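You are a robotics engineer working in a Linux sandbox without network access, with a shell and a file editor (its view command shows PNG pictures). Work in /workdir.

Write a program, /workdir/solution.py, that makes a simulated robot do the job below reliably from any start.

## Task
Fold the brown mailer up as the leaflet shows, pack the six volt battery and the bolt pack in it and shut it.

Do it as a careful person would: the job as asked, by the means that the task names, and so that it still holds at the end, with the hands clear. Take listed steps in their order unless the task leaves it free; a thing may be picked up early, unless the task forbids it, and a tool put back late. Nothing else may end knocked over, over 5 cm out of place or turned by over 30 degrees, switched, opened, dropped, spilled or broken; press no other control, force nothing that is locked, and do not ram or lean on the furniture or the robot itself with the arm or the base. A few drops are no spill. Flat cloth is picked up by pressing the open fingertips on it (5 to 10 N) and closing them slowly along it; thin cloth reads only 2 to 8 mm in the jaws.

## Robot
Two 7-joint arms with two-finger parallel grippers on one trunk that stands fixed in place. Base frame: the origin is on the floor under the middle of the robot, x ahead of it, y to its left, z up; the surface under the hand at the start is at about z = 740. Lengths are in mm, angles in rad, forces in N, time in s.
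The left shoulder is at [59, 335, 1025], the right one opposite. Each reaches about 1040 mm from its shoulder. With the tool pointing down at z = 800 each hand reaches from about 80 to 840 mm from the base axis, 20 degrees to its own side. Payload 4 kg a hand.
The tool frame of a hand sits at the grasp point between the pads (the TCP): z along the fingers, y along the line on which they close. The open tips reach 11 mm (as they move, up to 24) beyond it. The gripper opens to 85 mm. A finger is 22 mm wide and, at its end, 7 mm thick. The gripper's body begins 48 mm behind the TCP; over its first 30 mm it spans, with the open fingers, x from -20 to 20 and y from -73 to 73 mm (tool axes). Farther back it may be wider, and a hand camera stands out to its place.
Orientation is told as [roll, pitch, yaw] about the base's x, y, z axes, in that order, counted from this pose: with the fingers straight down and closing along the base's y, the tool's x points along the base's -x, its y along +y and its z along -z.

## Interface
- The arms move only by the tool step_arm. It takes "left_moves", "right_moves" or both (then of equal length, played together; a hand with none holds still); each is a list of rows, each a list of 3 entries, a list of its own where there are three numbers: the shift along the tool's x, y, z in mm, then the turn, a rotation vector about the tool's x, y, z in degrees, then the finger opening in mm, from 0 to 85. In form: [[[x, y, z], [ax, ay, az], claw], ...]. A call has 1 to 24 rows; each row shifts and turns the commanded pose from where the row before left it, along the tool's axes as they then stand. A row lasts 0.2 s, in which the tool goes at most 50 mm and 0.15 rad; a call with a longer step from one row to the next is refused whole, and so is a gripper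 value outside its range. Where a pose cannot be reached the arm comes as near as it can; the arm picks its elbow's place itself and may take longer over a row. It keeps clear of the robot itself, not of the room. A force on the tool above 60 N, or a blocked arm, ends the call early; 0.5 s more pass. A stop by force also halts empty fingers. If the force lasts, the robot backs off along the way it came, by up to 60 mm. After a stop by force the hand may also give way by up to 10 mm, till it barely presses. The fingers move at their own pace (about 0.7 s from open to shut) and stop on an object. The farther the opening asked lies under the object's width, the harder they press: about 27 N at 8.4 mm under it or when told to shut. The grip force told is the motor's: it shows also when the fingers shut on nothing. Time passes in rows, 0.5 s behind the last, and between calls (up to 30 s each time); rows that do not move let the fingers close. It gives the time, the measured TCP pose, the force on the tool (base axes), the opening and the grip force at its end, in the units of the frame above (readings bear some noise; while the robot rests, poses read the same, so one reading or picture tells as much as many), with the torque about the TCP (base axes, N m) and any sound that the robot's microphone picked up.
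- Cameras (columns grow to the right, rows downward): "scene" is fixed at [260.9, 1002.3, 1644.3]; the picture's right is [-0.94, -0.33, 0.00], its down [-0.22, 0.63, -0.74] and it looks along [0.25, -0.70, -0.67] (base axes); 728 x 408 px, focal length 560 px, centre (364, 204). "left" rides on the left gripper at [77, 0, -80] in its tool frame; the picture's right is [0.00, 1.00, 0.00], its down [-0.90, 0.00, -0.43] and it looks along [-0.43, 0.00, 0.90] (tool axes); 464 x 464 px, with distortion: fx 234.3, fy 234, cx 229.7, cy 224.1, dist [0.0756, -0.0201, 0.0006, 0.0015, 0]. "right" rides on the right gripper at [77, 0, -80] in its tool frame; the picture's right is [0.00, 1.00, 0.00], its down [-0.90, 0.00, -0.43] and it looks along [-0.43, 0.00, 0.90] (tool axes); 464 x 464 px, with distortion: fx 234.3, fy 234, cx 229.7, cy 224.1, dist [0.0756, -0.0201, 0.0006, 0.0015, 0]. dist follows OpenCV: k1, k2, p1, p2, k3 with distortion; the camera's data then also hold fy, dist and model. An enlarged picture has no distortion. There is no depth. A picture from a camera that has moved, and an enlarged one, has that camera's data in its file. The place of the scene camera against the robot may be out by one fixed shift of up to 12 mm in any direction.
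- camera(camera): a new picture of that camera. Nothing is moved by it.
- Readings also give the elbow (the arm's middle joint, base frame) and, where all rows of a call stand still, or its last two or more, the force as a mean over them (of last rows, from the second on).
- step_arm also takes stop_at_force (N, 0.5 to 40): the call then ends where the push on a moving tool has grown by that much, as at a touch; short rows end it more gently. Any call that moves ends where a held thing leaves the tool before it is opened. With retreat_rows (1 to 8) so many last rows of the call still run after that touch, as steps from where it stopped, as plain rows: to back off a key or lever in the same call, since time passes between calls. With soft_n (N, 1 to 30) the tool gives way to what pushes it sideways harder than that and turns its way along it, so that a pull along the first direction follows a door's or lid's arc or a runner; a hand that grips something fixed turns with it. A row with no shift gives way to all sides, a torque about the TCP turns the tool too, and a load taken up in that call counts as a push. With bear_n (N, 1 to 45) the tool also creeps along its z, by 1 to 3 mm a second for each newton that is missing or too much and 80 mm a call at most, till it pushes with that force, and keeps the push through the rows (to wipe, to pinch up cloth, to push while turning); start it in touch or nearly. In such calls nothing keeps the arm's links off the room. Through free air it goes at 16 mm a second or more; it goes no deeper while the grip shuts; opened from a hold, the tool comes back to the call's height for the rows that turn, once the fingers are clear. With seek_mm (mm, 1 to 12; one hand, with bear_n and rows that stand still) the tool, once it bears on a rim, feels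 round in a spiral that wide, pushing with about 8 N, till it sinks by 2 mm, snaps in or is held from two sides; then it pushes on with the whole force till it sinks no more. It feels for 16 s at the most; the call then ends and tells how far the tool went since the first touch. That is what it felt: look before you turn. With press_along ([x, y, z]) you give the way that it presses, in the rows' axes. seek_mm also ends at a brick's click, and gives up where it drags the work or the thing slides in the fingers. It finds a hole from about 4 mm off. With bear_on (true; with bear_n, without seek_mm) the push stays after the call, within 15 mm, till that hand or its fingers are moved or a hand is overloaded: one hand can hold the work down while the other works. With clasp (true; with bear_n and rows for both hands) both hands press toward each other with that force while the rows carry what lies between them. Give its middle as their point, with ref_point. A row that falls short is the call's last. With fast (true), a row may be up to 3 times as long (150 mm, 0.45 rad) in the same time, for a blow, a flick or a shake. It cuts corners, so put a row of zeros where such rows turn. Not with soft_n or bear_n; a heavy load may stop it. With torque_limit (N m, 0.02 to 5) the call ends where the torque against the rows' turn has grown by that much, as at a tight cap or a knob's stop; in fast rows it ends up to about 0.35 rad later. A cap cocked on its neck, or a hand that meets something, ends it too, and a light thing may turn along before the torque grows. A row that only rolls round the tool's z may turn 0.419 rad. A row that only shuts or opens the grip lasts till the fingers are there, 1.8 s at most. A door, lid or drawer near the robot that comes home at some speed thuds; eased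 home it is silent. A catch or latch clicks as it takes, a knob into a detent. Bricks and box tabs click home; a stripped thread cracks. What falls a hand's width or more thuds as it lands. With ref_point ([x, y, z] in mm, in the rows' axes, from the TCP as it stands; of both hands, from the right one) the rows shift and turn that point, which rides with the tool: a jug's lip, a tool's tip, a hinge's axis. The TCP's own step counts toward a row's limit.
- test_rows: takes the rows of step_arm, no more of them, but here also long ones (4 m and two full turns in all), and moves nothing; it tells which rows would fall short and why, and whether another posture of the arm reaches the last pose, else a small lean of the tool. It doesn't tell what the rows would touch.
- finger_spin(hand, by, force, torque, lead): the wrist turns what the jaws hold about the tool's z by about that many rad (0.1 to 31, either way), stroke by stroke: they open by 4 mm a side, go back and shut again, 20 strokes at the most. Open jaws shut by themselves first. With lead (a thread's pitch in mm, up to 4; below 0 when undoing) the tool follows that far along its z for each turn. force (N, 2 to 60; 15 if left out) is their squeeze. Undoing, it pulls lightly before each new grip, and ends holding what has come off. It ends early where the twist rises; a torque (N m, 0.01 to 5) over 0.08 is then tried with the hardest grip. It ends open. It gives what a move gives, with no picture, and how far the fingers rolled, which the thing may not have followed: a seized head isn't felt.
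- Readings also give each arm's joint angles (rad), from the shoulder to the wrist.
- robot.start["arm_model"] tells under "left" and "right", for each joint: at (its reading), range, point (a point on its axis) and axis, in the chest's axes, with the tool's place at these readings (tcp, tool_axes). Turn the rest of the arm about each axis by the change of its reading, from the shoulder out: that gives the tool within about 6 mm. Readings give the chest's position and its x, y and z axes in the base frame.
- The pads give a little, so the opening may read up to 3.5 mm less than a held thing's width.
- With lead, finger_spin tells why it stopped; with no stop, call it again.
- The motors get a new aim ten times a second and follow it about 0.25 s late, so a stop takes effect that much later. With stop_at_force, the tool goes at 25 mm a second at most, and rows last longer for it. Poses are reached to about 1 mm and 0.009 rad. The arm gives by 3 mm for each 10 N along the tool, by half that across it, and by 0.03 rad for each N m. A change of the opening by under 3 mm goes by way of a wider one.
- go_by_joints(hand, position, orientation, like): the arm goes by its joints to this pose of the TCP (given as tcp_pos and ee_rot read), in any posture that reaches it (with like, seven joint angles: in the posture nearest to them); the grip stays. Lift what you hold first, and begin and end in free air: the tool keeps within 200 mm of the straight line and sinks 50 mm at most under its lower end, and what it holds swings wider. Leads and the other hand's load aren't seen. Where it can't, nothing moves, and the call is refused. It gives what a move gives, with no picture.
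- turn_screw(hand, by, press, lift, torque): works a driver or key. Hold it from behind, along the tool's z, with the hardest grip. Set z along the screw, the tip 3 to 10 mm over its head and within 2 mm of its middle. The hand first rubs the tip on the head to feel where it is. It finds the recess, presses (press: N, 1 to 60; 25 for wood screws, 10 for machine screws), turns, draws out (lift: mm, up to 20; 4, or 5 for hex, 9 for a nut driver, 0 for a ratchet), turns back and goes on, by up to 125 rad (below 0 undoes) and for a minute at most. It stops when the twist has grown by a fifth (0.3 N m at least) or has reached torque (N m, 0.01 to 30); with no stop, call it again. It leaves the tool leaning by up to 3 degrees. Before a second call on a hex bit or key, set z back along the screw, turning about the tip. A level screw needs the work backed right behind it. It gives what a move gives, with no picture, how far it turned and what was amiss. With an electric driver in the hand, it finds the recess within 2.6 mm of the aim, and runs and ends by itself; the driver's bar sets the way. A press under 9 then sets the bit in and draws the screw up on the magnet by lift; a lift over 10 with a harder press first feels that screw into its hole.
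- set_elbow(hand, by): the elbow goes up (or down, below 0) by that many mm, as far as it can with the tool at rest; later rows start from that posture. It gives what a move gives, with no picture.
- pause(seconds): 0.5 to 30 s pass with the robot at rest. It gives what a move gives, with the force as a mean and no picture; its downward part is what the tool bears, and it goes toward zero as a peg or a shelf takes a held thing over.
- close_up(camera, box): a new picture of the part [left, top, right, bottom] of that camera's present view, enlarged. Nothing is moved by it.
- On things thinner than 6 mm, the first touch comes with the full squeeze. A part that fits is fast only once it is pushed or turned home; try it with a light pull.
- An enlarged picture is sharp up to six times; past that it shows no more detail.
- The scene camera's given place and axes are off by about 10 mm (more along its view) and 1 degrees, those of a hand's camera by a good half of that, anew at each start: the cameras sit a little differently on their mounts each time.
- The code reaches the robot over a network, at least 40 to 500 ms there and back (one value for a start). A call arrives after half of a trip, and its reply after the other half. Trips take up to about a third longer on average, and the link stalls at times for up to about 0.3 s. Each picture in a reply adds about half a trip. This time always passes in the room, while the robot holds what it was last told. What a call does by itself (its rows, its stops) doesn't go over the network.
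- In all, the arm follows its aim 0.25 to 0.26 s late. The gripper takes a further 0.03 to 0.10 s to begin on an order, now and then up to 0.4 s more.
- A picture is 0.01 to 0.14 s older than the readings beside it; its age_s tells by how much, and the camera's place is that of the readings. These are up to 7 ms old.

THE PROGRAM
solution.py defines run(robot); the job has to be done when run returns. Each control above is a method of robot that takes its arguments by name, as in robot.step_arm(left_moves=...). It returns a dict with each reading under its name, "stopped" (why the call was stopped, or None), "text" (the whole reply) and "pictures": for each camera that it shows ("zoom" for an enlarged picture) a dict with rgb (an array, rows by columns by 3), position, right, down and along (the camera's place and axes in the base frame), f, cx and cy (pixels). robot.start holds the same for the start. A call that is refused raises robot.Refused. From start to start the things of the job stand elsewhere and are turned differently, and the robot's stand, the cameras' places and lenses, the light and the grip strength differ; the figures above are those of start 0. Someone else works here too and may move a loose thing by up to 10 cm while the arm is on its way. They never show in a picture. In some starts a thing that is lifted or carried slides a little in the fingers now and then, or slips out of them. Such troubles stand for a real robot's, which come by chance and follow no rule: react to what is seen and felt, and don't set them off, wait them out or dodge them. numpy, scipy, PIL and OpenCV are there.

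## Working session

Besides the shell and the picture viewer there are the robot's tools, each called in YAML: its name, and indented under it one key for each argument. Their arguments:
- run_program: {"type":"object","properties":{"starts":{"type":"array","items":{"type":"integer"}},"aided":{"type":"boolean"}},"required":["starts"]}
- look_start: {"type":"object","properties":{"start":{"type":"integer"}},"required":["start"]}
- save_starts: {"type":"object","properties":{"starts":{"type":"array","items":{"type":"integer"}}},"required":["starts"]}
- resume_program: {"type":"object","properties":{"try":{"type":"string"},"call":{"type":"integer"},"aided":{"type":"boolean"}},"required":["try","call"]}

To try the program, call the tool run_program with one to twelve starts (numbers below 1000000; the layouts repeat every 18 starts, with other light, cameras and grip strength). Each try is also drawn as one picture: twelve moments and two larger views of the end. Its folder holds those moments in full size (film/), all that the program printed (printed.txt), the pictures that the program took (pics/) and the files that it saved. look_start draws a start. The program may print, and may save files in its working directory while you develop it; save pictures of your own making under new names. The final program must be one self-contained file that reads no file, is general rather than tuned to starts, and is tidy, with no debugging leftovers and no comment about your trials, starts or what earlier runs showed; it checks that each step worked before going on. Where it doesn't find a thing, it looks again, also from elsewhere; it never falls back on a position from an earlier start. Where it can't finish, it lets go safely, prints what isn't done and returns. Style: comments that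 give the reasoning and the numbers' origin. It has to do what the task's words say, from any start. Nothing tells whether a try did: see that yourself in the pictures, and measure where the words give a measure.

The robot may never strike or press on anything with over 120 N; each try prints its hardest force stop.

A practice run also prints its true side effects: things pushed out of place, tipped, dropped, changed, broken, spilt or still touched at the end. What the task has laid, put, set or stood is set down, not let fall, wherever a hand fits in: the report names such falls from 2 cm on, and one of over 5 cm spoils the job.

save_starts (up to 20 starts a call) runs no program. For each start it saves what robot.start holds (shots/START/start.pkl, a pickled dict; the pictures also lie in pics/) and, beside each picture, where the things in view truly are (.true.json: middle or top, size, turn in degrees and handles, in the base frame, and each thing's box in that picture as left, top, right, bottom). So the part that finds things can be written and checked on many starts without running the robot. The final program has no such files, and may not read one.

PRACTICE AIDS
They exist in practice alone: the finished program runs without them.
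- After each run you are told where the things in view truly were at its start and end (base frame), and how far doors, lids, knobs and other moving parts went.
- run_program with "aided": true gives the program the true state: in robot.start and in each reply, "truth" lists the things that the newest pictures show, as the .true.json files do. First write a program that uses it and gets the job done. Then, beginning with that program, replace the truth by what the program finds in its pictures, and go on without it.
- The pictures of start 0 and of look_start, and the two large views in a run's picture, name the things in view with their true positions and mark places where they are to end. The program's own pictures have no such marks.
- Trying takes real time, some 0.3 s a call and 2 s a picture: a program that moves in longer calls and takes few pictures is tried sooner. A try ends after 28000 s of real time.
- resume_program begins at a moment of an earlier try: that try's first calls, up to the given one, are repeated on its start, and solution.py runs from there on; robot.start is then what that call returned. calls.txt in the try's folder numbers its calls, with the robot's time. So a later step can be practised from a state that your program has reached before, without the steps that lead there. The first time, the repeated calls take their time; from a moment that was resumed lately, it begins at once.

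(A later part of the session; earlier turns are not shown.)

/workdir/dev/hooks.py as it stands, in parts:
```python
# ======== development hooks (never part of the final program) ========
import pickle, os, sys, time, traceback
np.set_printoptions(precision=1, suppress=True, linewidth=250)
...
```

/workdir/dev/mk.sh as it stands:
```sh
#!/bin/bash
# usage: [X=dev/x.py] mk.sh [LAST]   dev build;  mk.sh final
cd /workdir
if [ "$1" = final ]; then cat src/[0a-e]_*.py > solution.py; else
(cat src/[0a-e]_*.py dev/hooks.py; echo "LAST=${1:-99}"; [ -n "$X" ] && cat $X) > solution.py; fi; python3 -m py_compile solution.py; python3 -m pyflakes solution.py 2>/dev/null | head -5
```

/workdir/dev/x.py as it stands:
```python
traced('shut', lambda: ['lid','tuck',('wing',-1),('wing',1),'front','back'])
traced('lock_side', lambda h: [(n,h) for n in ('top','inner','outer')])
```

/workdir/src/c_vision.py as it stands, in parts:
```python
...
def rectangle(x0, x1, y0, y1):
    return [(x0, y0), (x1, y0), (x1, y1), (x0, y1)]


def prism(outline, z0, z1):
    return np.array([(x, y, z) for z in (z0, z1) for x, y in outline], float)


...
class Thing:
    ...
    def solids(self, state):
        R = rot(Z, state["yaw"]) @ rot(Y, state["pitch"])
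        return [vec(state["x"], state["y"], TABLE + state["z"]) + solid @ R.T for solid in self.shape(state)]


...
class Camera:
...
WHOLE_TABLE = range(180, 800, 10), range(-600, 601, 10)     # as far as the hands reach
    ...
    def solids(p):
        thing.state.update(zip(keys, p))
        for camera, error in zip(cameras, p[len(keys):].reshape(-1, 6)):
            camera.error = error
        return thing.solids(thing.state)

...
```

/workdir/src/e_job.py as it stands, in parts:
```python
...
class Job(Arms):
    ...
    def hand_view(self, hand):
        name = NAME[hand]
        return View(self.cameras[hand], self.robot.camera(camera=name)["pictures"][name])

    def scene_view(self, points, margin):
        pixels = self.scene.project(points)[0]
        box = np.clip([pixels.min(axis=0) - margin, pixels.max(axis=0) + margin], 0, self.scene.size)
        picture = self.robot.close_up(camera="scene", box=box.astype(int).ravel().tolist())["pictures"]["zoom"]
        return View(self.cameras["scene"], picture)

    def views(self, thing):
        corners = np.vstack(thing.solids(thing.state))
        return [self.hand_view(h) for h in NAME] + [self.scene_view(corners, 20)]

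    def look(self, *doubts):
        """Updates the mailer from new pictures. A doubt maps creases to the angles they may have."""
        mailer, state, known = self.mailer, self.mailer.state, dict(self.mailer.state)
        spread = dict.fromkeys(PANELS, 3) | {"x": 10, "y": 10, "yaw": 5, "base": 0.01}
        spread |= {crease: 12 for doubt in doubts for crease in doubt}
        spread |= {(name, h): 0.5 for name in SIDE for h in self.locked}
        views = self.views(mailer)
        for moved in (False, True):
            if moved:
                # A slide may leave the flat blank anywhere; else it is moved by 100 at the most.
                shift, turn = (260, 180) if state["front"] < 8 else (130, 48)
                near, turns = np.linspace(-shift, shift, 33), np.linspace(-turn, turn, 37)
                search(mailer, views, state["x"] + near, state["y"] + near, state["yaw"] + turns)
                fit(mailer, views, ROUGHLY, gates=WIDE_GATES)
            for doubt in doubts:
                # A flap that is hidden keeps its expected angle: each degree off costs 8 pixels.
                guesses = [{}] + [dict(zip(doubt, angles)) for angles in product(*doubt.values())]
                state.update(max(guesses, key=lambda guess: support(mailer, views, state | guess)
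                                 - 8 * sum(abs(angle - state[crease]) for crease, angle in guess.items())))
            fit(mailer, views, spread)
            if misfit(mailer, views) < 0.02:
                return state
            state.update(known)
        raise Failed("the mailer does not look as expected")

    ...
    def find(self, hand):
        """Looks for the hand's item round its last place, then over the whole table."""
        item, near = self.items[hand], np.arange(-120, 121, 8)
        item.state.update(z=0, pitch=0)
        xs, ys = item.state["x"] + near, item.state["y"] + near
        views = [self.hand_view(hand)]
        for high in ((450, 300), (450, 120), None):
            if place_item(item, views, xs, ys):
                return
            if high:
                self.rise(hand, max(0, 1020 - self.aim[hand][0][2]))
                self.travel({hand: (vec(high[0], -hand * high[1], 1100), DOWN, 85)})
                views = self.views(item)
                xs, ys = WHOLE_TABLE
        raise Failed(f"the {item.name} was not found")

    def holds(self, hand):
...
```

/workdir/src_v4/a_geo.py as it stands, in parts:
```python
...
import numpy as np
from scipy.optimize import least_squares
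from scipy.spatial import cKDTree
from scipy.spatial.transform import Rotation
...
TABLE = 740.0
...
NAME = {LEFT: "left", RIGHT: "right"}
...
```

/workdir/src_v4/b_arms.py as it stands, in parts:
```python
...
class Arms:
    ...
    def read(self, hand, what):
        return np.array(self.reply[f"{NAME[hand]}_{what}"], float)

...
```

```bash
cd /workdir; python3 - <<'E'
def sub(f,a,b):
    s=open(f).read(); assert s.count(a)==1,(f,a,s.count(a)); open(f,'w').write(s.replace(a,b))
C,J,D='src/c_vision.py','src/e_job.py','src/d_poses.py'
sub('src/a_geo.py','from scipy.optimize import least_squares\n','')
sub(J,'''                views = self.views(item)
                xs, ys = WHOLE_TABLE
''','''                xs, ys = WHOLE_TABLE
                views = self.views([prism(rectangle(xs[0], xs[-1], ys[0], ys[-1]), TABLE, TABLE)])
''')
sub(J,'''    def views(self, thing):
        corners = np.vstack(thing.solids(thing.state))
        return [self.hand_view(h) for h in NAME] + [self.scene_view(corners, 20)]
''','''    def views(self, solids):
        return [self.hand_view(h) for h in NAME] + [self.scene_view(np.vstack(solids), 20)]
''')
sub(J,'views = self.views(mailer)','views = self.views(mailer.solids(state))')
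E
grep -n least_squares dev/*.py | head -3; sed -i 's/^import pickle, os/from scipy.optimize import least_squares\nimport pickle, os/' dev/hooks.py
cat > dev/x_lost.py <<'E'
_pi = place_item; _C = {}
def place_item(item, views, xs, ys):
    _C[item.name] = _C.get(item.name, 0) + 1
    if _C[item.name] <= 2:
        item.state.update(x=700, y=0); return False
    return _pi(item, views, xs, ys)
E
X=dev/x_lost.py dev/mk.sh 3
```

```text
(no output)
```

run_program:
  starts: [129]
  aided: true

```text
start 129: the program ran to its end; ended at 88 s after 52 calls; force stops 0; side effects: none; picture: runs/056_start129/film.png
truly, at the start (base frame, mm): brown mailer middle [446.0, 52.0, 741.0], turned -104.0 degrees; six volt battery middle [625.0, 312.0, 752.0], turned 91.0 degrees; brown mailer inside top [450.0, 51.0, 743.0], turned -104.0 degrees; bolt pack middle [345.0, -230.0, 749.0], turned 114.0 degrees; brown mailer right back ear middle [502.0, -79.0, 741.0], turned to 0.0 degrees (shut 90.0, open 0.0); brown mailer right lid wing middle [588.0, -94.0, 741.0], turned to 0.0 degrees (shut 90.0, open 0.0); brown mailer right outer wall middle [415.0, -72.0, 741.0], turned to -0.0 degrees (shut 90.0, open 0.0); brown mailer right wall top middle [405.0, -108.0, 741.0], turned to 0.0 degrees (shut 90.0, open 0.0); brown mailer right inner wall middle [396.0, -143.0, 741.0], turned to 0.0 degrees (shut 90.0, open 0.0); brown mailer back wall middle [531.0, 31.0, 741.0], turned to -0.0 degrees (shut 90.0, open 0.0); brown mailer left inner wall middle [495.0, 248.0, 741.0], turned to 0.0 degrees (shut 90.0, open 0.0); brown mailer lid middle [615.0, 10.0, 741.0], turned to -0.0 degrees (shut 90.0, open 0.0); brown mailer left wall top middle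 [486.0, 212.0, 741.0], turned to 0.0 degrees (shut 90.0, open 0.0); brown mailer left outer wall middle [477.0, 176.0, 741.0], turned to -0.0 degrees (shut 90.0, open 0.0); brown mailer left front ear middle [389.0, 184.0, 741.0], turned to -0.0 degrees (shut 90.0, open 0.0); brown mailer left back ear middle [557.0, 141.0, 741.0], turned to 0.0 degrees (shut 90.0, open 0.0)
truly, at the end (base frame, mm): brown mailer middle [446.0, 52.0, 741.0], turned -104.0 degrees; six volt battery middle [614.0, 425.0, 752.0], turned 20.0 degrees; brown mailer inside top [450.0, 51.0, 743.0], turned -104.0 degrees; bolt pack middle [345.0, -425.0, 749.0], turned 160.0 degrees; brown mailer left inner wall middle [495.0, 248.0, 741.0], turned to 0.0 degrees (shut 90.0, open 0.0); sticky notes middle [850.0, 490.0, 745.0], turned -99.0 degrees; brown mailer left wall top middle [486.0, 212.0, 741.0], turned to 0.0 degrees (shut 90.0, open 0.0); brown mailer left outer wall middle [477.0, 176.0, 741.0], turned to -0.0 degrees (shut 90.0, open 0.0); brown mailer left back ear middle [557.0, 141.0, 741.0], turned to 0.0 degrees (shut 90.0, open 0.0); brown mailer right inner wall middle [396.0, -143.0, 741.0], turned to 0.0 degrees (shut 90.0, open 0.0); brown mailer left lid wing middle [641.0, 113.0, 741.0], turned to 0.0 degrees (shut 90.0, open 0.0); brown mailer right wall top middle [405.0, -108.0, 741.0], turned to 0.0 degrees (shut 90.0, open 0.0); brown mailer left front ear middle [389.0, 184.0, 741.0], turned to -0.0 degrees (shut 90.0, open 0.0); brown mailer right outer wall middle [415.0, -72.0, 741.0], turned to -0.0 degrees (shut 90.0, open 0.0); brown mailer right back ear middle [502.0, -79.0, 741.0], turned to 0.0 degrees (shut 90.0, open 0.0); brown mailer right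 front ear middle [334.0, -37.0, 741.0], turned to -0.0 degrees (shut 90.0, open 0.0)
truly, parts that move: brown mailer right back ear turns from 90 (shut) to 0 (open) degrees: 0 at the start, 0 to 0 on the way, 0 at the end; brown mailer right lid wing turns from 90 (shut) to 0 (open) degrees: 0 at the start, 0 to 0 on the way, 0 at the end; brown mailer right outer wall turns from 90 (shut) to 0 (open) degrees: -0 at the start, -0 to -0 on the way, -0 at the end; brown mailer right wall top turns from 90 (shut) to 0 (open) degrees: 0 at the start, 0 to 0 on the way, 0 at the end; brown mailer right inner wall turns from 90 (shut) to 0 (open) degrees: 0 at the start, 0 to 0 on the way, 0 at the end; brown mailer back wall turns from 90 (shut) to 0 (open) degrees: -0 at the start, -0 to -0 on the way, -0 at the end; brown mailer left inner wall turns from 90 (shut) to 0 (open) degrees: 0 at the start, 0 to 0 on the way, 0 at the end; brown mailer lid turns from 90 (shut) to 0 (open) degrees: -0 at the start, -0 to -0 on the way, -0 at the end
Not done: folding the front wall, folding the back wall, folding the right ears, folding the left ears, locking the left side, locking the right side, packing the battery, packing the bolt pack, folding the left wing, folding the right wing, shutting the lid.
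```

```bash
cd /workdir; dev/mk.sh final; cp solution.py tmp/final_b.py; grep -nE "open\(|/workdir|truth|pickle|trial|start [0-9]" solution.py; wc -l solution.py; md5sum solution.py
```

```text
1384 solution.py
7fe2f436fc459317b96a0bf190fd4de6  solution.py
```

run_program:
  starts: [1008,1009,1010,1011,1015,1016,1017,1019,1020,1021,1024,1025]

```text
start 1008: the program ran to its end; ended at 794 s after 437 calls; force stops 0; side effects: none; picture: runs/057_start1008/film.png
truly, at the start (base frame, mm): brown mailer middle [580.0, 47.0, 741.0], turned 32.0 degrees; six volt battery middle [547.0, 415.0, 752.0], turned 7.0 degrees; brown mailer inside top [578.0, 50.0, 743.0], turned 32.0 degrees; bolt pack middle [638.0, -213.0, 749.0], turned -1.0 degrees; brown mailer right lid wing middle [579.0, 252.0, 741.0], turned to 0.0 degrees (shut 90.0, open 0.0); brown mailer tuck flap middle [444.0, 266.0, 741.0], turned to -0.0 degrees (shut 90.0, open 0.0); brown mailer lid middle [488.0, 195.0, 741.0], turned to -0.0 degrees (shut 90.0, open 0.0); brown mailer right back ear middle [631.0, 181.0, 741.0], turned to 0.0 degrees (shut 90.0, open 0.0); brown mailer back wall middle [534.0, 122.0, 741.0], turned to -0.0 degrees (shut 90.0, open 0.0); brown mailer left lid wing middle [397.0, 139.0, 741.0], turned to 0.0 degrees (shut 90.0, open 0.0); brown mailer left inner wall middle [409.0, -59.0, 741.0], turned to 0.0 degrees (shut 90.0, open 0.0); brown mailer right outer wall middle [688.0, 114.0, 741.0], turned to -0.0 degrees (shut 90.0, open 0.0); brown mailer right wall top middle [720.0, 134.0, 741.0], turned to 0.0 degrees (shut 90.0, open 0.0); brown mailer left wall top middle [440.0, -40.0, 741.0], turned to 0.0 degrees (shut 90.0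, open 0.0); brown mailer left front ear middle [529.0, -87.0, 741.0], turned to -0.0 degrees (shut 90.0, open 0.0); brown mailer right inner wall middle [751.0, 153.0, 741.0], turned to 0.0 degrees (shut 90.0, open 0.0)
truly, at the end (base frame, mm): brown mailer middle [489.0, -7.0, 741.0], turned -91.0 degrees; brown mailer left wall top middle [490.0, 83.0, 809.0], turned to 91.1 degrees (shut 90.0, open 0.0); brown mailer right wall top middle [488.0, -97.0, 809.0], turned to 91.8 degrees (shut 90.0, open 0.0); brown mailer left outer wall middle [490.0, 87.0, 776.0], turned to 89.6 degrees (shut 90.0, open 0.0); brown mailer right outer wall middle [488.0, -100.0, 776.0], turned to 89.6 degrees (shut 90.0, open 0.0); brown mailer left front ear middle [458.0, 84.0, 775.0], turned to 89.5 degrees (shut 90.0, open 0.0); brown mailer left inner wall middle [490.0, 80.0, 776.0], turned to 88.3 degrees (shut 90.0, open 0.0); brown mailer right front ear middle [457.0, -96.0, 775.0], turned to 89.8 degrees (shut 90.0, open 0.0); brown mailer right inner wall middle [488.0, -93.0, 776.0], turned to 87.6 degrees (shut 90.0, open 0.0); brown mailer right lid wing middle [490.0, -87.0, 782.0], turned to 94.3 degrees (shut 90.0, open 0.0); brown mailer lid middle [489.0, -7.0, 807.0], turned to 91.3 degrees (shut 90.0, open 0.0); brown mailer tuck flap middle [437.0, -6.0, 775.0], turned to 88.3 degrees (shut 90.0, open 0.0); brown mailer front wall middle [433.0, -6.0, 775.0], turned to 87.6 degrees (shut 90.0, open 0.0); brown mailer back wall middle [542.0, -7.0, 776.0], turned to 91.1 degrees (shut 90.0, open 0.0)
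truly, parts that move: brown mailer right lid wing turns from 90 (shut) to 0 (open) degrees: 0 at the start, 0 to 163.7 on the way, 94.3 at the end; brown mailer tuck flap turns from 90 (shut) to 0 (open) degrees: -0 at the start, -0 to 114.8 on the way, 88.3 at the end; brown mailer lid turns from 90 (shut) to 0 (open) degrees: -0 at the start, -3.6 to 91.4 on the way, 91.3 at the end; brown mailer right back ear turns from 90 (shut) to 0 (open) degrees: 0 at the start, -38.9 to 158.2 on the way, 90 at the end; brown mailer back wall turns from 90 (shut) to 0 (open) degrees: -0 at the start, -0.3 to 150.7 on the way, 91.1 at the end; brown mailer left lid wing turns from 90 (shut) to 0 (open) degrees: 0 at the start, 0 to 164.2 on the way, 94.7 at the end; brown mailer left inner wall turns from 90 (shut) to 0 (open) degrees: 0 at the start, 0 to 109.2 on the way, 88.3 at the end; brown mailer right outer wall turns from 90 (shut) to 0 (open) degrees: -0 at the start, -0.3 to 90.4 on the way, 89.6 at the end
The mailer is folded, packed and shut.

start 1009: the program ran to its end; ended at 722 s after 424 calls; force stops 0; side effects: none; picture: runs/057_start1009/film.png
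truly, at the start (base frame, mm): brown mailer middle [454.0, -105.0, 741.0], turned -161.0 degrees; six volt battery middle [381.0, 178.0, 752.0], turned 3.0 degrees; brown mailer inside top [455.0, -108.0, 743.0], turned -161.0 degrees; bolt pack middle [555.0, -489.0, 749.0], turned 43.0 degrees; brown mailer front wall middle [425.0, -22.0, 741.0], turned to 0.0 degrees (shut 90.0, open 0.0); brown mailer left front ear middle [533.0, 15.0, 741.0], turned to -0.0 degrees (shut 90.0, open 0.0); brown mailer left outer wall middle [574.0, -63.0, 741.0], turned to -0.0 degrees (shut 90.0, open 0.0); brown mailer right front ear middle [318.0, -60.0, 741.0], turned to -0.0 degrees (shut 90.0, open 0.0); brown mailer left wall top middle [610.0, -50.0, 741.0], turned to 0.0 degrees (shut 90.0, open 0.0); brown mailer tuck flap middle [539.0, -347.0, 741.0], turned to -0.0 degrees (shut 90.0, open 0.0); brown mailer left inner wall middle [644.0, -38.0, 741.0], turned to 0.0 degrees (shut 90.0, open 0.0); brown mailer right outer wall middle [334.0, -147.0, 741.0], turned to -0.0 degrees (shut 90.0, open 0.0); brown mailer right lid wing middle [410.0, -304.0, 741.0], turned to 0.0 degrees (shut 90.0, open 0.0); brown mailer lid middle [512.0, -269.0, 741.0], turned to -0.0 degrees (shut 90.0, open 0.0); brown mailer left back ear middle [590.0, -149.0, 741.0], turned to 0.0 degrees (shut 90.0, open 0.0); brown mailer back wall middle [483.0, -188.0, 741.0], turned to -0.0 degrees (shut 90.0, open 0.0)
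truly, at the end (base frame, mm): brown mailer middle [485.0, -11.0, 741.0], turned -87.0 degrees; brown mailer left wall top middle [480.0, 79.0, 809.0], turned to 92.0 degrees (shut 90.0, open 0.0); brown mailer right wall top middle [490.0, -101.0, 809.0], turned to 91.1 degrees (shut 90.0, open 0.0); brown mailer left outer wall middle [480.0, 82.0, 776.0], turned to 89.6 degrees (shut 90.0, open 0.0); brown mailer right outer wall middle [490.0, -105.0, 776.0], turned to 89.6 degrees (shut 90.0, open 0.0); brown mailer right front ear middle [459.0, -103.0, 775.0], turned to 89.5 degrees (shut 90.0, open 0.0); brown mailer left inner wall middle [480.0, 75.0, 776.0], turned to 87.4 degrees (shut 90.0, open 0.0); brown mailer left lid wing middle [482.0, 71.0, 782.0], turned to 89.7 degrees (shut 90.0, open 0.0); brown mailer right inner wall middle [490.0, -97.0, 776.0], turned to 88.3 degrees (shut 90.0, open 0.0); brown mailer left front ear middle [449.0, 77.0, 775.0], turned to 89.5 degrees (shut 90.0, open 0.0); brown mailer lid middle [485.0, -11.0, 807.0], turned to 91.3 degrees (shut 90.0, open 0.0); brown mailer back wall middle [538.0, -8.0, 776.0], turned to 91.1 degrees (shut 90.0, open 0.0); brown mailer tuck flap middle [434.0, -14.0, 775.0], turned to 88.3 degrees (shut 90.0, open 0.0); brown mailer front wall middle [430.0, -14.0, 775.0], turned to 87.5 degrees (shut 90.0, open 0.0); leaflet middle [875.0, -90.0, 873.0], turned -86.0 degrees; sticky notes middle [900.0, 340.0, 745.0], turned -99.0 degrees
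truly, parts that move: brown mailer front wall turns from 90 (shut) to 0 (open) degrees: 0 at the start, 0 to 146.3 on the way, 87.5 at the end; brown mailer left front ear turns from 90 (shut) to 0 (open) degrees: -0 at the start, -27 to 160.9 on the way, 89.5 at the end; brown mailer left outer wall turns from 90 (shut) to 0 (open) degrees: -0 at the start, -2.6 to 90.5 on the way, 89.6 at the end; brown mailer right front ear turns from 90 (shut) to 0 (open) degrees: -0 at the start, -27 to 159 on the way, 89.5 at the end; brown mailer left wall top turns from 90 (shut) to 0 (open) degrees: 0 at the start, -0.9 to 99 on the way, 92 at the end; brown mailer tuck flap turns from 90 (shut) to 0 (open) degrees: -0 at the start, -0 to 113.5 on the way, 88.3 at the end; brown mailer left inner wall turns from 90 (shut) to 0 (open) degrees: 0 at the start, 0 to 106.8 on the way, 87.4 at the end; brown mailer right outer wall turns from 90 (shut) to 0 (open) degrees: -0 at the start, -0 to 90.4 on the way, 89.6 at the end
The mailer is folded, packed and shut.

start 1010: the program ran to its end; ended at 764 s after 480 calls; force stops 0; side effects: none; picture: runs/057_start1010/film.png
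truly, at the start (base frame, mm): brown mailer middle [553.0, -25.0, 741.0], turned -150.0 degrees; six volt battery middle [577.0, 260.0, 752.0], turned 119.0 degrees; brown mailer inside top [554.0, -29.0, 743.0], turned -150.0 degrees; bolt pack middle [510.0, -361.0, 749.0], turned -67.0 degrees; brown mailer right lid wing middle [546.0, -230.0, 741.0], turned to 0.0 degrees (shut 90.0, open 0.0); brown mailer left front ear middle [608.0, 106.0, 741.0], turned to -0.0 degrees (shut 90.0, open 0.0); brown mailer front wall middle [509.0, 51.0, 741.0], turned to 0.0 degrees (shut 90.0, open 0.0); brown mailer tuck flap middle [680.0, -249.0, 741.0], turned to -0.0 degrees (shut 90.0, open 0.0); brown mailer right back ear middle [497.0, -157.0, 741.0], turned to 0.0 degrees (shut 90.0, open 0.0); brown mailer lid middle [639.0, -177.0, 741.0], turned to -0.0 degrees (shut 90.0, open 0.0); brown mailer left outer wall middle [663.0, 38.0, 741.0], turned to -0.0 degrees (shut 90.0, open 0.0); brown mailer back wall middle [596.0, -102.0, 741.0], turned to -0.0 degrees (shut 90.0, open 0.0); brown mailer right front ear middle [411.0, -7.0, 741.0], turned to -0.0 degrees (shut 90.0, open 0.0); brown mailer left wall top middle [696.0, 56.0, 741.0], turned to 0.0 degrees (shut 90.0, open 0.0); brown mailer right wall top middle [409.0, -107.0, 741.0], turned to 0.0 degrees (shut 90.0, open 0.0); brown mailer right inner wall middle [377.0, -126.0, 741.0], turned to 0.0 degrees (shut 90.0, open 0.0)
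truly, at the end (base frame, mm): brown mailer middle [496.0, -3.0, 741.0], turned -89.0 degrees; brown mailer right wall top middle [498.0, -93.0, 809.0], turned to 91.7 degrees (shut 90.0, open 0.0); brown mailer left wall top middle [495.0, 87.0, 810.0], turned to 89.0 degrees (shut 90.0, open 0.0); brown mailer right outer wall middle [498.0, -97.0, 776.0], turned to 89.6 degrees (shut 90.0, open 0.0); brown mailer left outer wall middle [495.0, 90.0, 776.0], turned to 89.6 degrees (shut 90.0, open 0.0); brown mailer right inner wall middle [498.0, -89.0, 776.0], turned to 87.7 degrees (shut 90.0, open 0.0); brown mailer left inner wall middle [495.0, 83.0, 776.0], turned to 90.4 degrees (shut 90.0, open 0.0); brown mailer left lid wing middle [497.0, 78.0, 782.0], turned to 92.4 degrees (shut 90.0, open 0.0); brown mailer lid middle [497.0, -3.0, 807.0], turned to 91.3 degrees (shut 90.0, open 0.0); brown mailer tuck flap middle [445.0, -4.0, 775.0], turned to 88.3 degrees (shut 90.0, open 0.0); brown mailer front wall middle [442.0, -4.0, 775.0], turned to 89.2 degrees (shut 90.0, open 0.0); brown mailer back wall middle [550.0, -2.0, 776.0], turned to 91.1 degrees (shut 90.0, open 0.0); leaflet middle [907.0, 71.0, 873.0], turned -89.0 degrees
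truly, parts that move: brown mailer right lid wing turns from 90 (shut) to 0 (open) degrees: 0 at the start, 0 to 162.5 on the way, 94.1 at the end; brown mailer left front ear turns from 90 (shut) to 0 (open) degrees: -0 at the start, -25.5 to 157.4 on the way, 89.5 at the end; brown mailer front wall turns from 90 (shut) to 0 (open) degrees: 0 at the start, 0 to 145.8 on the way, 89.2 at the end; brown mailer tuck flap turns from 90 (shut) to 0 (open) degrees: -0 at the start, -1.5 to 114.2 on the way, 88.3 at the end; brown mailer right back ear turns from 90 (shut) to 0 (open) degrees: 0 at the start, -39.7 to 156.4 on the way, 89.9 at the end; brown mailer lid turns from 90 (shut) to 0 (open) degrees: -0 at the start, -3.5 to 91.4 on the way, 91.3 at the end; brown mailer left outer wall turns from 90 (shut) to 0 (open) degrees: -0 at the start, -2.7 to 90.4 on the way, 89.6 at the end; brown mailer back wall turns from 90 (shut) to 0 (open) degrees: -0 at the start, -0.4 to 150.9 on the way, 91.1 at the end
finding the things: the flat mailer was not found
finding the things: the flat mailer was not found
finding the things: the flat mailer was not found
finding the things: the flat mailer was not found
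The mailer is folded, packed and shut.

start 1011: the program ran to its end; ended at 703 s after 439 calls; force stops 0; side effects: none; picture: runs/057_start1011/film.png
truly, at the start (base frame, mm): brown mailer middle [446.0, 52.0, 741.0], turned -104.0 degrees; six volt battery middle [625.0, 312.0, 752.0], turned 91.0 degrees; brown mailer inside top [450.0, 51.0, 743.0], turned -104.0 degrees; bolt pack middle [345.0, -230.0, 749.0], turned 114.0 degrees; brown mailer left inner wall middle [495.0, 248.0, 741.0], turned to 0.0 degrees (shut 90.0, open 0.0); brown mailer left wall top middle [486.0, 212.0, 741.0], turned to 0.0 degrees (shut 90.0, open 0.0); brown mailer left outer wall middle [477.0, 176.0, 741.0], turned to -0.0 degrees (shut 90.0, open 0.0); brown mailer left back ear middle [557.0, 141.0, 741.0], turned to 0.0 degrees (shut 90.0, open 0.0); brown mailer right back ear middle [502.0, -79.0, 741.0], turned to 0.0 degrees (shut 90.0, open 0.0); brown mailer right lid wing middle [588.0, -94.0, 741.0], turned to 0.0 degrees (shut 90.0, open 0.0); brown mailer right inner wall middle [396.0, -143.0, 741.0], turned to 0.0 degrees (shut 90.0, open 0.0); brown mailer right wall top middle [405.0, -108.0, 741.0], turned to 0.0 degrees (shut 90.0, open 0.0); brown mailer left front ear middle [389.0, 184.0, 741.0], turned to -0.0 degrees (shut 90.0, open 0.0); brown mailer left lid wing middle [641.0, 113.0, 741.0], turned to 0.0 degrees (shut 90.0, open 0.0); brown mailer right outer wall middle [415.0, -72.0, 741.0], turned to -0.0 degrees (shut 90.0, open 0.0); brown mailer back wall middle [531.0, 31.0, 741.0], turned to -0.0 degrees (shut 90.0, open 0.0)
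truly, at the end (base frame, mm): brown mailer middle [490.0, -6.0, 741.0], turned -90.0 degrees; brown mailer left wall top middle [490.0, 84.0, 809.0], turned to 90.9 degrees (shut 90.0, open 0.0); brown mailer right wall top middle [491.0, -97.0, 809.0], turned to 92.7 degrees (shut 90.0, open 0.0); brown mailer left outer wall middle [490.0, 87.0, 776.0], turned to 89.6 degrees (shut 90.0, open 0.0); brown mailer right outer wall middle [491.0, -100.0, 776.0], turned to 89.6 degrees (shut 90.0, open 0.0); brown mailer left inner wall middle [490.0, 80.0, 776.0], turned to 88.5 degrees (shut 90.0, open 0.0); brown mailer right front ear middle [460.0, -97.0, 775.0], turned to 90.0 degrees (shut 90.0, open 0.0); brown mailer right inner wall middle [491.0, -93.0, 776.0], turned to 86.7 degrees (shut 90.0, open 0.0); brown mailer right lid wing middle [493.0, -87.0, 782.0], turned to 94.2 degrees (shut 90.0, open 0.0); brown mailer lid middle [491.0, -6.0, 807.0], turned to 91.3 degrees (shut 90.0, open 0.0); brown mailer back wall middle [544.0, -6.0, 776.0], turned to 91.1 degrees (shut 90.0, open 0.0); brown mailer tuck flap middle [439.0, -7.0, 774.0], turned to 88.3 degrees (shut 90.0, open 0.0); brown mailer front wall middle [436.0, -7.0, 775.0], turned to 88.9 degrees (shut 90.0, open 0.0); leaflet middle [835.0, -60.0, 873.0], turned -91.0 degrees; masking tape middle [860.0, -440.0, 752.0], turned -78.0 degrees; sticky notes middle [850.0, 490.0, 745.0], turned -99.0 degrees
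truly, parts that move: brown mailer left inner wall turns from 90 (shut) to 0 (open) degrees: 0 at the start, 0 to 106 on the way, 88.5 at the end; brown mailer left wall top turns from 90 (shut) to 0 (open) degrees: 0 at the start, -0.9 to 99 on the way, 90.9 at the end; brown mailer left outer wall turns from 90 (shut) to 0 (open) degrees: -0 at the start, -2.7 to 90.5 on the way, 89.6 at the end; brown mailer left back ear turns from 90 (shut) to 0 (open) degrees: 0 at the start, -44.1 to 159.5 on the way, 89.5 at the end; brown mailer right back ear turns from 90 (shut) to 0 (open) degrees: 0 at the start, -44.1 to 157.6 on the way, 90 at the end; brown mailer right lid wing turns from 90 (shut) to 0 (open) degrees: 0 at the start, 0 to 163.1 on the way, 94.2 at the end; brown mailer right inner wall turns from 90 (shut) to 0 (open) degrees: 0 at the start, 0 to 99.6 on the way, 86.7 at the end; brown mailer right wall top turns from 90 (shut) to 0 (open) degrees: 0 at the start, 0 to 99.1 on the way, 92.7 at the end
The mailer is folded, packed and shut.

start 1015: the program ran to its end; ended at 786 s after 449 calls; force stops 0; side effects: none; picture: runs/057_start1015/film.png
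truly, at the start (base frame, mm): brown mailer middle [475.0, 137.0, 741.0], turned 49.0 degrees; six volt battery middle [343.0, 402.0, 752.0], turned -35.0 degrees; brown mailer inside top [472.0, 140.0, 743.0], turned 49.0 degrees; bolt pack middle [468.0, -246.0, 749.0], turned 30.0 degrees; brown mailer right lid wing middle [414.0, 332.0, 741.0], turned to 0.0 degrees (shut 90.0, open 0.0); brown mailer left front ear middle [465.0, -6.0, 741.0], turned to -0.0 degrees (shut 90.0, open 0.0); brown mailer right back ear middle [485.0, 280.0, 741.0], turned to 0.0 degrees (shut 90.0, open 0.0); brown mailer right inner wall middle [608.0, 289.0, 741.0], turned to 0.0 degrees (shut 90.0, open 0.0); brown mailer right wall top middle [583.0, 261.0, 741.0], turned to 0.0 degrees (shut 90.0, open 0.0); brown mailer right outer wall middle [559.0, 233.0, 741.0], turned to -0.0 degrees (shut 90.0, open 0.0); brown mailer front wall middle [541.0, 79.0, 741.0], turned to 0.0 degrees (shut 90.0, open 0.0); leaflet middle [816.0, -65.0, 873.0], turned -104.0 degrees; brown mailer left wall top middle [367.0, 13.0, 741.0], turned to 0.0 degrees (shut 90.0, open 0.0); brown mailer left inner wall middle [343.0, -15.0, 741.0], turned to 0.0 degrees (shut 90.0, open 0.0); brown mailer left outer wall middle [391.0, 41.0, 741.0], turned to -0.0 degrees (shut 90.0, open 0.0); brown mailer lid middle [344.0, 252.0, 741.0], turned to -0.0 degrees (shut 90.0, open 0.0)
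truly, at the end (base frame, mm): brown mailer middle [482.0, -6.0, 741.0], turned -86.0 degrees; brown mailer left wall top middle [476.0, 84.0, 809.0], turned to 91.0 degrees (shut 90.0, open 0.0); brown mailer right wall top middle [488.0, -96.0, 809.0], turned to 92.2 degrees (shut 90.0, open 0.0); brown mailer left outer wall middle [476.0, 87.0, 776.0], turned to 89.6 degrees (shut 90.0, open 0.0); brown mailer right outer wall middle [488.0, -100.0, 776.0], turned to 89.6 degrees (shut 90.0, open 0.0); brown mailer left inner wall middle [477.0, 80.0, 776.0], turned to 88.3 degrees (shut 90.0, open 0.0); brown mailer right inner wall middle [488.0, -93.0, 776.0], turned to 87.2 degrees (shut 90.0, open 0.0); brown mailer left lid wing middle [479.0, 74.0, 782.0], turned to 93.1 degrees (shut 90.0, open 0.0); brown mailer lid middle [482.0, -6.0, 807.0], turned to 91.3 degrees (shut 90.0, open 0.0); brown mailer back wall middle [535.0, -3.0, 776.0], turned to 91.1 degrees (shut 90.0, open 0.0); brown mailer tuck flap middle [431.0, -10.0, 774.0], turned to 88.3 degrees (shut 90.0, open 0.0); brown mailer front wall middle [428.0, -10.0, 775.0], turned to 89.1 degrees (shut 90.0, open 0.0); leaflet middle [816.0, -65.0, 873.0], turned -104.0 degrees; masking tape middle [860.0, -440.0, 752.0], turned -78.0 degrees
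truly, parts that move: brown mailer right lid wing turns from 90 (shut) to 0 (open) degrees: 0 at the start, 0 to 161.2 on the way, 93.1 at the end; brown mailer left front ear turns from 90 (shut) to 0 (open) degrees: -0 at the start, -25.4 to 156.7 on the way, 89.5 at the end; brown mailer right back ear turns from 90 (shut) to 0 (open) degrees: 0 at the start, -45.3 to 159.6 on the way, 90 at the end; brown mailer right inner wall turns from 90 (shut) to 0 (open) degrees: 0 at the start, 0 to 110 on the way, 87.2 at the end; brown mailer right wall top turns from 90 (shut) to 0 (open) degrees: 0 at the start, 0 to 98.4 on the way, 92.2 at the end; brown mailer right outer wall turns from 90 (shut) to 0 (open) degrees: -0 at the start, -0.1 to 90.4 on the way, 89.6 at the end; brown mailer front wall turns from 90 (shut) to 0 (open) degrees: 0 at the start, 0 to 145.8 on the way, 89.1 at the end; brown mailer left wall top turns from 90 (shut) to 0 (open) degrees: 0 at the start, -0.9 to 99.1 on the way, 91 at the end
The mailer is folded, packed and shut.

start 1016: the program ran to its end; ended at 803 s after 467 calls; force stops 0; side effects: none; picture: runs/057_start1016/film.png
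truly, at the start (base frame, mm): brown mailer middle [535.0, -88.0, 741.0], turned 94.0 degrees; six volt battery middle [382.0, 199.0, 752.0], turned 78.0 degrees; brown mailer inside top [531.0, -88.0, 743.0], turned 94.0 degrees; bolt pack middle [440.0, -371.0, 749.0], turned 16.0 degrees; brown mailer left back ear middle [457.0, -208.0, 741.0], turned to 0.0 degrees (shut 90.0, open 0.0); brown mailer left inner wall middle [550.0, -289.0, 741.0], turned to 0.0 degrees (shut 90.0, open 0.0); brown mailer left wall top middle [548.0, -252.0, 741.0], turned to 0.0 degrees (shut 90.0, open 0.0); brown mailer right back ear middle [441.0, 19.0, 741.0], turned to 0.0 degrees (shut 90.0, open 0.0); brown mailer right wall top middle [523.0, 76.0, 741.0], turned to 0.0 degrees (shut 90.0, open 0.0); brown mailer right inner wall middle [520.0, 113.0, 741.0], turned to 0.0 degrees (shut 90.0, open 0.0); brown mailer right outer wall middle [526.0, 39.0, 741.0], turned to -0.0 degrees (shut 90.0, open 0.0); brown mailer left lid wing middle [370.0, -208.0, 741.0], turned to 0.0 degrees (shut 90.0, open 0.0); brown mailer left outer wall middle [545.0, -215.0, 741.0], turned to -0.0 degrees (shut 90.0, open 0.0); brown mailer right lid wing middle [354.0, 6.0, 741.0], turned to 0.0 degrees (shut 90.0, open 0.0); brown mailer right front ear middle [613.0, 32.0, 741.0], turned to -0.0 degrees (shut 90.0, open 0.0); brown mailer back wall middle [447.0, -95.0, 741.0], turned to -0.0 degrees (shut 90.0, open 0.0)
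truly, at the end (base frame, mm): brown mailer middle [446.0, 2.0, 741.0], turned -90.0 degrees; brown mailer left wall top middle [445.0, 92.0, 810.0], turned to 88.4 degrees (shut 90.0, open 0.0); brown mailer right wall top middle [447.0, -88.0, 810.0], turned to 89.1 degrees (shut 90.0, open 0.0); brown mailer left outer wall middle [445.0, 96.0, 776.0], turned to 89.6 degrees (shut 90.0, open 0.0); brown mailer right outer wall middle [447.0, -91.0, 776.0], turned to 89.6 degrees (shut 90.0, open 0.0); brown mailer left front ear middle [415.0, 92.0, 774.0], turned to 89.5 degrees (shut 90.0, open 0.0); brown mailer left inner wall middle [446.0, 89.0, 776.0], turned to 91.0 degrees (shut 90.0, open 0.0); brown mailer right inner wall middle [447.0, -84.0, 776.0], turned to 90.3 degrees (shut 90.0, open 0.0); brown mailer right lid wing middle [448.0, -78.0, 782.0], turned to 93.7 degrees (shut 90.0, open 0.0); brown mailer lid middle [446.0, 2.0, 807.0], turned to 91.3 degrees (shut 90.0, open 0.0); brown mailer tuck flap middle [395.0, 2.0, 774.0], turned to 88.3 degrees (shut 90.0, open 0.0); brown mailer front wall middle [392.0, 2.0, 775.0], turned to 89.1 degrees (shut 90.0, open 0.0); brown mailer back wall middle [499.0, 3.0, 776.0], turned to 91.1 degrees (shut 90.0, open 0.0); leaflet middle [779.0, -35.0, 873.0], turned -79.0 degrees; sticky notes middle [850.0, 390.0, 745.0], turned -99.0 degrees
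truly, parts that move: brown mailer left back ear turns from 90 (shut) to 0 (open) degrees: 0 at the start, -45.8 to 156.1 on the way, 89.5 at the end; brown mailer left inner wall turns from 90 (shut) to 0 (open) degrees: 0 at the start, 0 to 107 on the way, 91 at the end; brown mailer left wall top turns from 90 (shut) to 0 (open) degrees: 0 at the start, -0.9 to 99 on the way, 88.4 at the end; brown mailer right back ear turns from 90 (shut) to 0 (open) degrees: 0 at the start, -45.8 to 159.1 on the way, 90 at the end; brown mailer right wall top turns from 90 (shut) to 0 (open) degrees: 0 at the start, 0 to 98.6 on the way, 89.1 at the end; brown mailer right inner wall turns from 90 (shut) to 0 (open) degrees: 0 at the start, 0 to 110 on the way, 90.3 at the end; brown mailer right outer wall turns from 90 (shut) to 0 (open) degrees: -0 at the start, -0 to 90.4 on the way, 89.6 at the end; brown mailer left lid wing turns from 90 (shut) to 0 (open) degrees: 0 at the start, 0 to 162.7 on the way, 94.2 at the end
packing the bolt pack: stopped in row 2 (right hand): the held thing left the tool; the commanded pose is now the measured one
The mailer is folded, packed and shut.

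start 1017: the program ran to its end; ended at 712 s after 448 calls; force stops 0; side effects: none; picture: runs/057_start1017/film.png
truly, at the start (base frame, mm): brown mailer middle [463.0, -55.0, 741.0], turned -84.0 degrees; six volt battery middle [521.0, 342.0, 752.0], turned 170.0 degrees; brown mailer inside top [467.0, -54.0, 743.0], turned -84.0 degrees; bolt pack middle [652.0, -258.0, 749.0], turned 25.0 degrees; brown mailer right inner wall middle [482.0, -255.0, 741.0], turned to 0.0 degrees (shut 90.0, open 0.0); brown mailer right wall top middle [478.0, -219.0, 741.0], turned to 0.0 degrees (shut 90.0, open 0.0); brown mailer right outer wall middle [475.0, -182.0, 741.0], turned to -0.0 degrees (shut 90.0, open 0.0); brown mailer right back ear middle [560.0, -160.0, 741.0], turned to 0.0 degrees (shut 90.0, open 0.0); brown mailer left inner wall middle [443.0, 146.0, 741.0], turned to 0.0 degrees (shut 90.0, open 0.0); brown mailer left wall top middle [447.0, 109.0, 741.0], turned to 0.0 degrees (shut 90.0, open 0.0); brown mailer right front ear middle [387.0, -176.0, 741.0], turned to -0.0 degrees (shut 90.0, open 0.0); brown mailer left outer wall middle [450.0, 72.0, 741.0], turned to -0.0 degrees (shut 90.0, open 0.0); brown mailer left front ear middle [365.0, 50.0, 741.0], turned to -0.0 degrees (shut 90.0, open 0.0); brown mailer left back ear middle [538.0, 67.0, 741.0], turned to 0.0 degrees (shut 90.0, open 0.0); brown mailer right lid wing middle [646.0, -145.0, 741.0], turned to 0.0 degrees (shut 90.0, open 0.0); brown mailer back wall middle [550.0, -46.0, 741.0], turned to -0.0 degrees (shut 90.0, open 0.0)
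truly, at the end (base frame, mm): brown mailer middle [485.0, -2.0, 741.0], turned -86.0 degrees; brown mailer left wall top middle [479.0, 88.0, 809.0], turned to 91.3 degrees (shut 90.0, open 0.0); brown mailer right wall top middle [491.0, -92.0, 809.0], turned to 92.3 degrees (shut 90.0, open 0.0); brown mailer left outer wall middle [479.0, 91.0, 776.0], turned to 89.6 degrees (shut 90.0, open 0.0); brown mailer right outer wall middle [491.0, -96.0, 776.0], turned to 89.6 degrees (shut 90.0, open 0.0); brown mailer left inner wall middle [480.0, 84.0, 776.0], turned to 88.1 degrees (shut 90.0, open 0.0); brown mailer right inner wall middle [491.0, -88.0, 776.0], turned to 87.1 degrees (shut 90.0, open 0.0); brown mailer left lid wing middle [482.0, 78.0, 782.0], turned to 93.1 degrees (shut 90.0, open 0.0); brown mailer lid middle [485.0, -2.0, 807.0], turned to 91.3 degrees (shut 90.0, open 0.0); brown mailer back wall middle [538.0, 1.0, 776.0], turned to 91.1 degrees (shut 90.0, open 0.0); brown mailer tuck flap middle [434.0, -6.0, 774.0], turned to 88.3 degrees (shut 90.0, open 0.0); brown mailer front wall middle [431.0, -6.0, 775.0], turned to 89.1 degrees (shut 90.0, open 0.0); leaflet middle [866.0, -29.0, 873.0], turned -99.0 degrees
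truly, parts that move: brown mailer right inner wall turns from 90 (shut) to 0 (open) degrees: 0 at the start, 0 to 109.8 on the way, 87.1 at the end; brown mailer right wall top turns from 90 (shut) to 0 (open) degrees: 0 at the start, 0 to 97.7 on the way, 92.3 at the end; brown mailer right outer wall turns from 90 (shut) to 0 (open) degrees: -0 at the start, -0.3 to 90.4 on the way, 89.6 at the end; brown mailer right back ear turns from 90 (shut) to 0 (open) degrees: 0 at the start, -35.1 to 157.3 on the way, 90 at the end; brown mailer left inner wall turns from 90 (shut) to 0 (open) degrees: 0 at the start, 0 to 108.9 on the way, 88.1 at the end; brown mailer left wall top turns from 90 (shut) to 0 (open) degrees: 0 at the start, -0.9 to 98.4 on the way, 91.3 at the end; brown mailer right front ear turns from 90 (shut) to 0 (open) degrees: -0 at the start, -26.2 to 160.3 on the way, 89.9 at the end; brown mailer left outer wall turns from 90 (shut) to 0 (open) degrees: -0 at the start, -2.6 to 90.4 on the way, 89.6 at the end
The mailer is folded, packed and shut.

start 1019: the program ran to its end; ended at 757 s after 457 calls; force stops 0; side effects: none; picture: runs/057_start1019/film.png
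truly, at the start (base frame, mm): brown mailer middle [444.0, -46.0, 741.0], turned -127.0 degrees; six volt battery middle [568.0, 390.0, 752.0], turned -52.0 degrees; brown mailer inside top [447.0, -48.0, 743.0], turned -127.0 degrees; bolt pack middle [380.0, -338.0, 749.0], turned -175.0 degrees; brown mailer right lid wing middle [520.0, -236.0, 741.0], turned to 0.0 degrees (shut 90.0, open 0.0); brown mailer right back ear middle [445.0, -189.0, 741.0], turned to 0.0 degrees (shut 90.0, open 0.0); brown mailer lid middle [584.0, -150.0, 741.0], turned to -0.0 degrees (shut 90.0, open 0.0); brown mailer back wall middle [514.0, -98.0, 741.0], turned to -0.0 degrees (shut 90.0, open 0.0); brown mailer tuck flap middle [650.0, -199.0, 741.0], turned to -0.0 degrees (shut 90.0, open 0.0); brown mailer right outer wall middle [368.0, -148.0, 741.0], turned to -0.0 degrees (shut 90.0, open 0.0); brown mailer left inner wall middle [564.0, 116.0, 741.0], turned to 0.0 degrees (shut 90.0, open 0.0); brown mailer left wall top middle [542.0, 87.0, 741.0], turned to 0.0 degrees (shut 90.0, open 0.0); brown mailer right wall top middle [345.0, -178.0, 741.0], turned to 0.0 degrees (shut 90.0, open 0.0); brown mailer left front ear middle [442.0, 98.0, 741.0], turned to -0.0 degrees (shut 90.0, open 0.0); brown mailer left outer wall middle [520.0, 57.0, 741.0], turned to -0.0 degrees (shut 90.0, open 0.0); brown mailer left lid wing middle [647.0, -64.0, 741.0], turned to 0.0 degrees (shut 90.0, open 0.0)
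truly, at the end (base frame, mm): brown mailer middle [492.0, -5.0, 741.0], turned -90.0 degrees; brown mailer right wall top middle [491.0, -95.0, 810.0], turned to 89.5 degrees (shut 90.0, open 0.0); brown mailer left wall top middle [492.0, 85.0, 810.0], turned to 90.3 degrees (shut 90.0, open 0.0); brown mailer right outer wall middle [491.0, -99.0, 776.0], turned to 89.6 degrees (shut 90.0, open 0.0); brown mailer left outer wall middle [492.0, 88.0, 776.0], turned to 89.6 degrees (shut 90.0, open 0.0); brown mailer right inner wall middle [491.0, -91.0, 776.0], turned to 89.9 degrees (shut 90.0, open 0.0); brown mailer left inner wall middle [492.0, 81.0, 776.0], turned to 89.1 degrees (shut 90.0, open 0.0); brown mailer right lid wing middle [493.0, -86.0, 782.0], turned to 92.3 degrees (shut 90.0, open 0.0); brown mailer left lid wing middle [494.0, 76.0, 782.0], turned to 92.8 degrees (shut 90.0, open 0.0); brown mailer lid middle [492.0, -5.0, 807.0], turned to 91.4 degrees (shut 90.0, open 0.0); brown mailer tuck flap middle [440.0, -5.0, 774.0], turned to 88.3 degrees (shut 90.0, open 0.0); brown mailer back wall middle [545.0, -5.0, 776.0], turned to 91.1 degrees (shut 90.0, open 0.0); brown mailer front wall middle [437.0, -5.0, 775.0], turned to 89.0 degrees (shut 90.0, open 0.0); leaflet middle [810.0, -61.0, 873.0], turned -91.0 degrees; masking tape middle [860.0, -440.0, 752.0], turned -78.0 degrees; sticky notes middle [850.0, 490.0, 745.0], turned -99.0 degrees
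truly, parts that move: brown mailer right lid wing turns from 90 (shut) to 0 (open) degrees: 0 at the start, 0 to 163 on the way, 92.3 at the end; brown mailer right back ear turns from 90 (shut) to 0 (open) degrees: 0 at the start, -29.2 to 156.6 on the way, 90 at the end; brown mailer lid turns from 90 (shut) to 0 (open) degrees: -0 at the start, -5 to 91.4 on the way, 91.4 at the end; brown mailer back wall turns from 90 (shut) to 0 (open) degrees: -0 at the start, -0.3 to 148.5 on the way, 91.1 at the end; brown mailer tuck flap turns from 90 (shut) to 0 (open) degrees: -0 at the start, -0 to 113.8 on the way, 88.3 at the end; brown mailer right outer wall turns from 90 (shut) to 0 (open) degrees: -0 at the start, -0 to 90.4 on the way, 89.6 at the end; brown mailer left inner wall turns from 90 (shut) to 0 (open) degrees: 0 at the start, 0 to 109.9 on the way, 89.1 at the end; brown mailer left wall top turns from 90 (shut) to 0 (open) degrees: 0 at the start, -0.9 to 97 on the way, 90.3 at the end
packing the battery: stopped in row 2 (left hand): the held thing left the tool; the commanded pose is now the measured one
The mailer is folded, packed and shut.

start 1020: the program ran to its end; ended at 864 s after 471 calls; force stops 0; side effects: none; picture: runs/057_start1020/film.png
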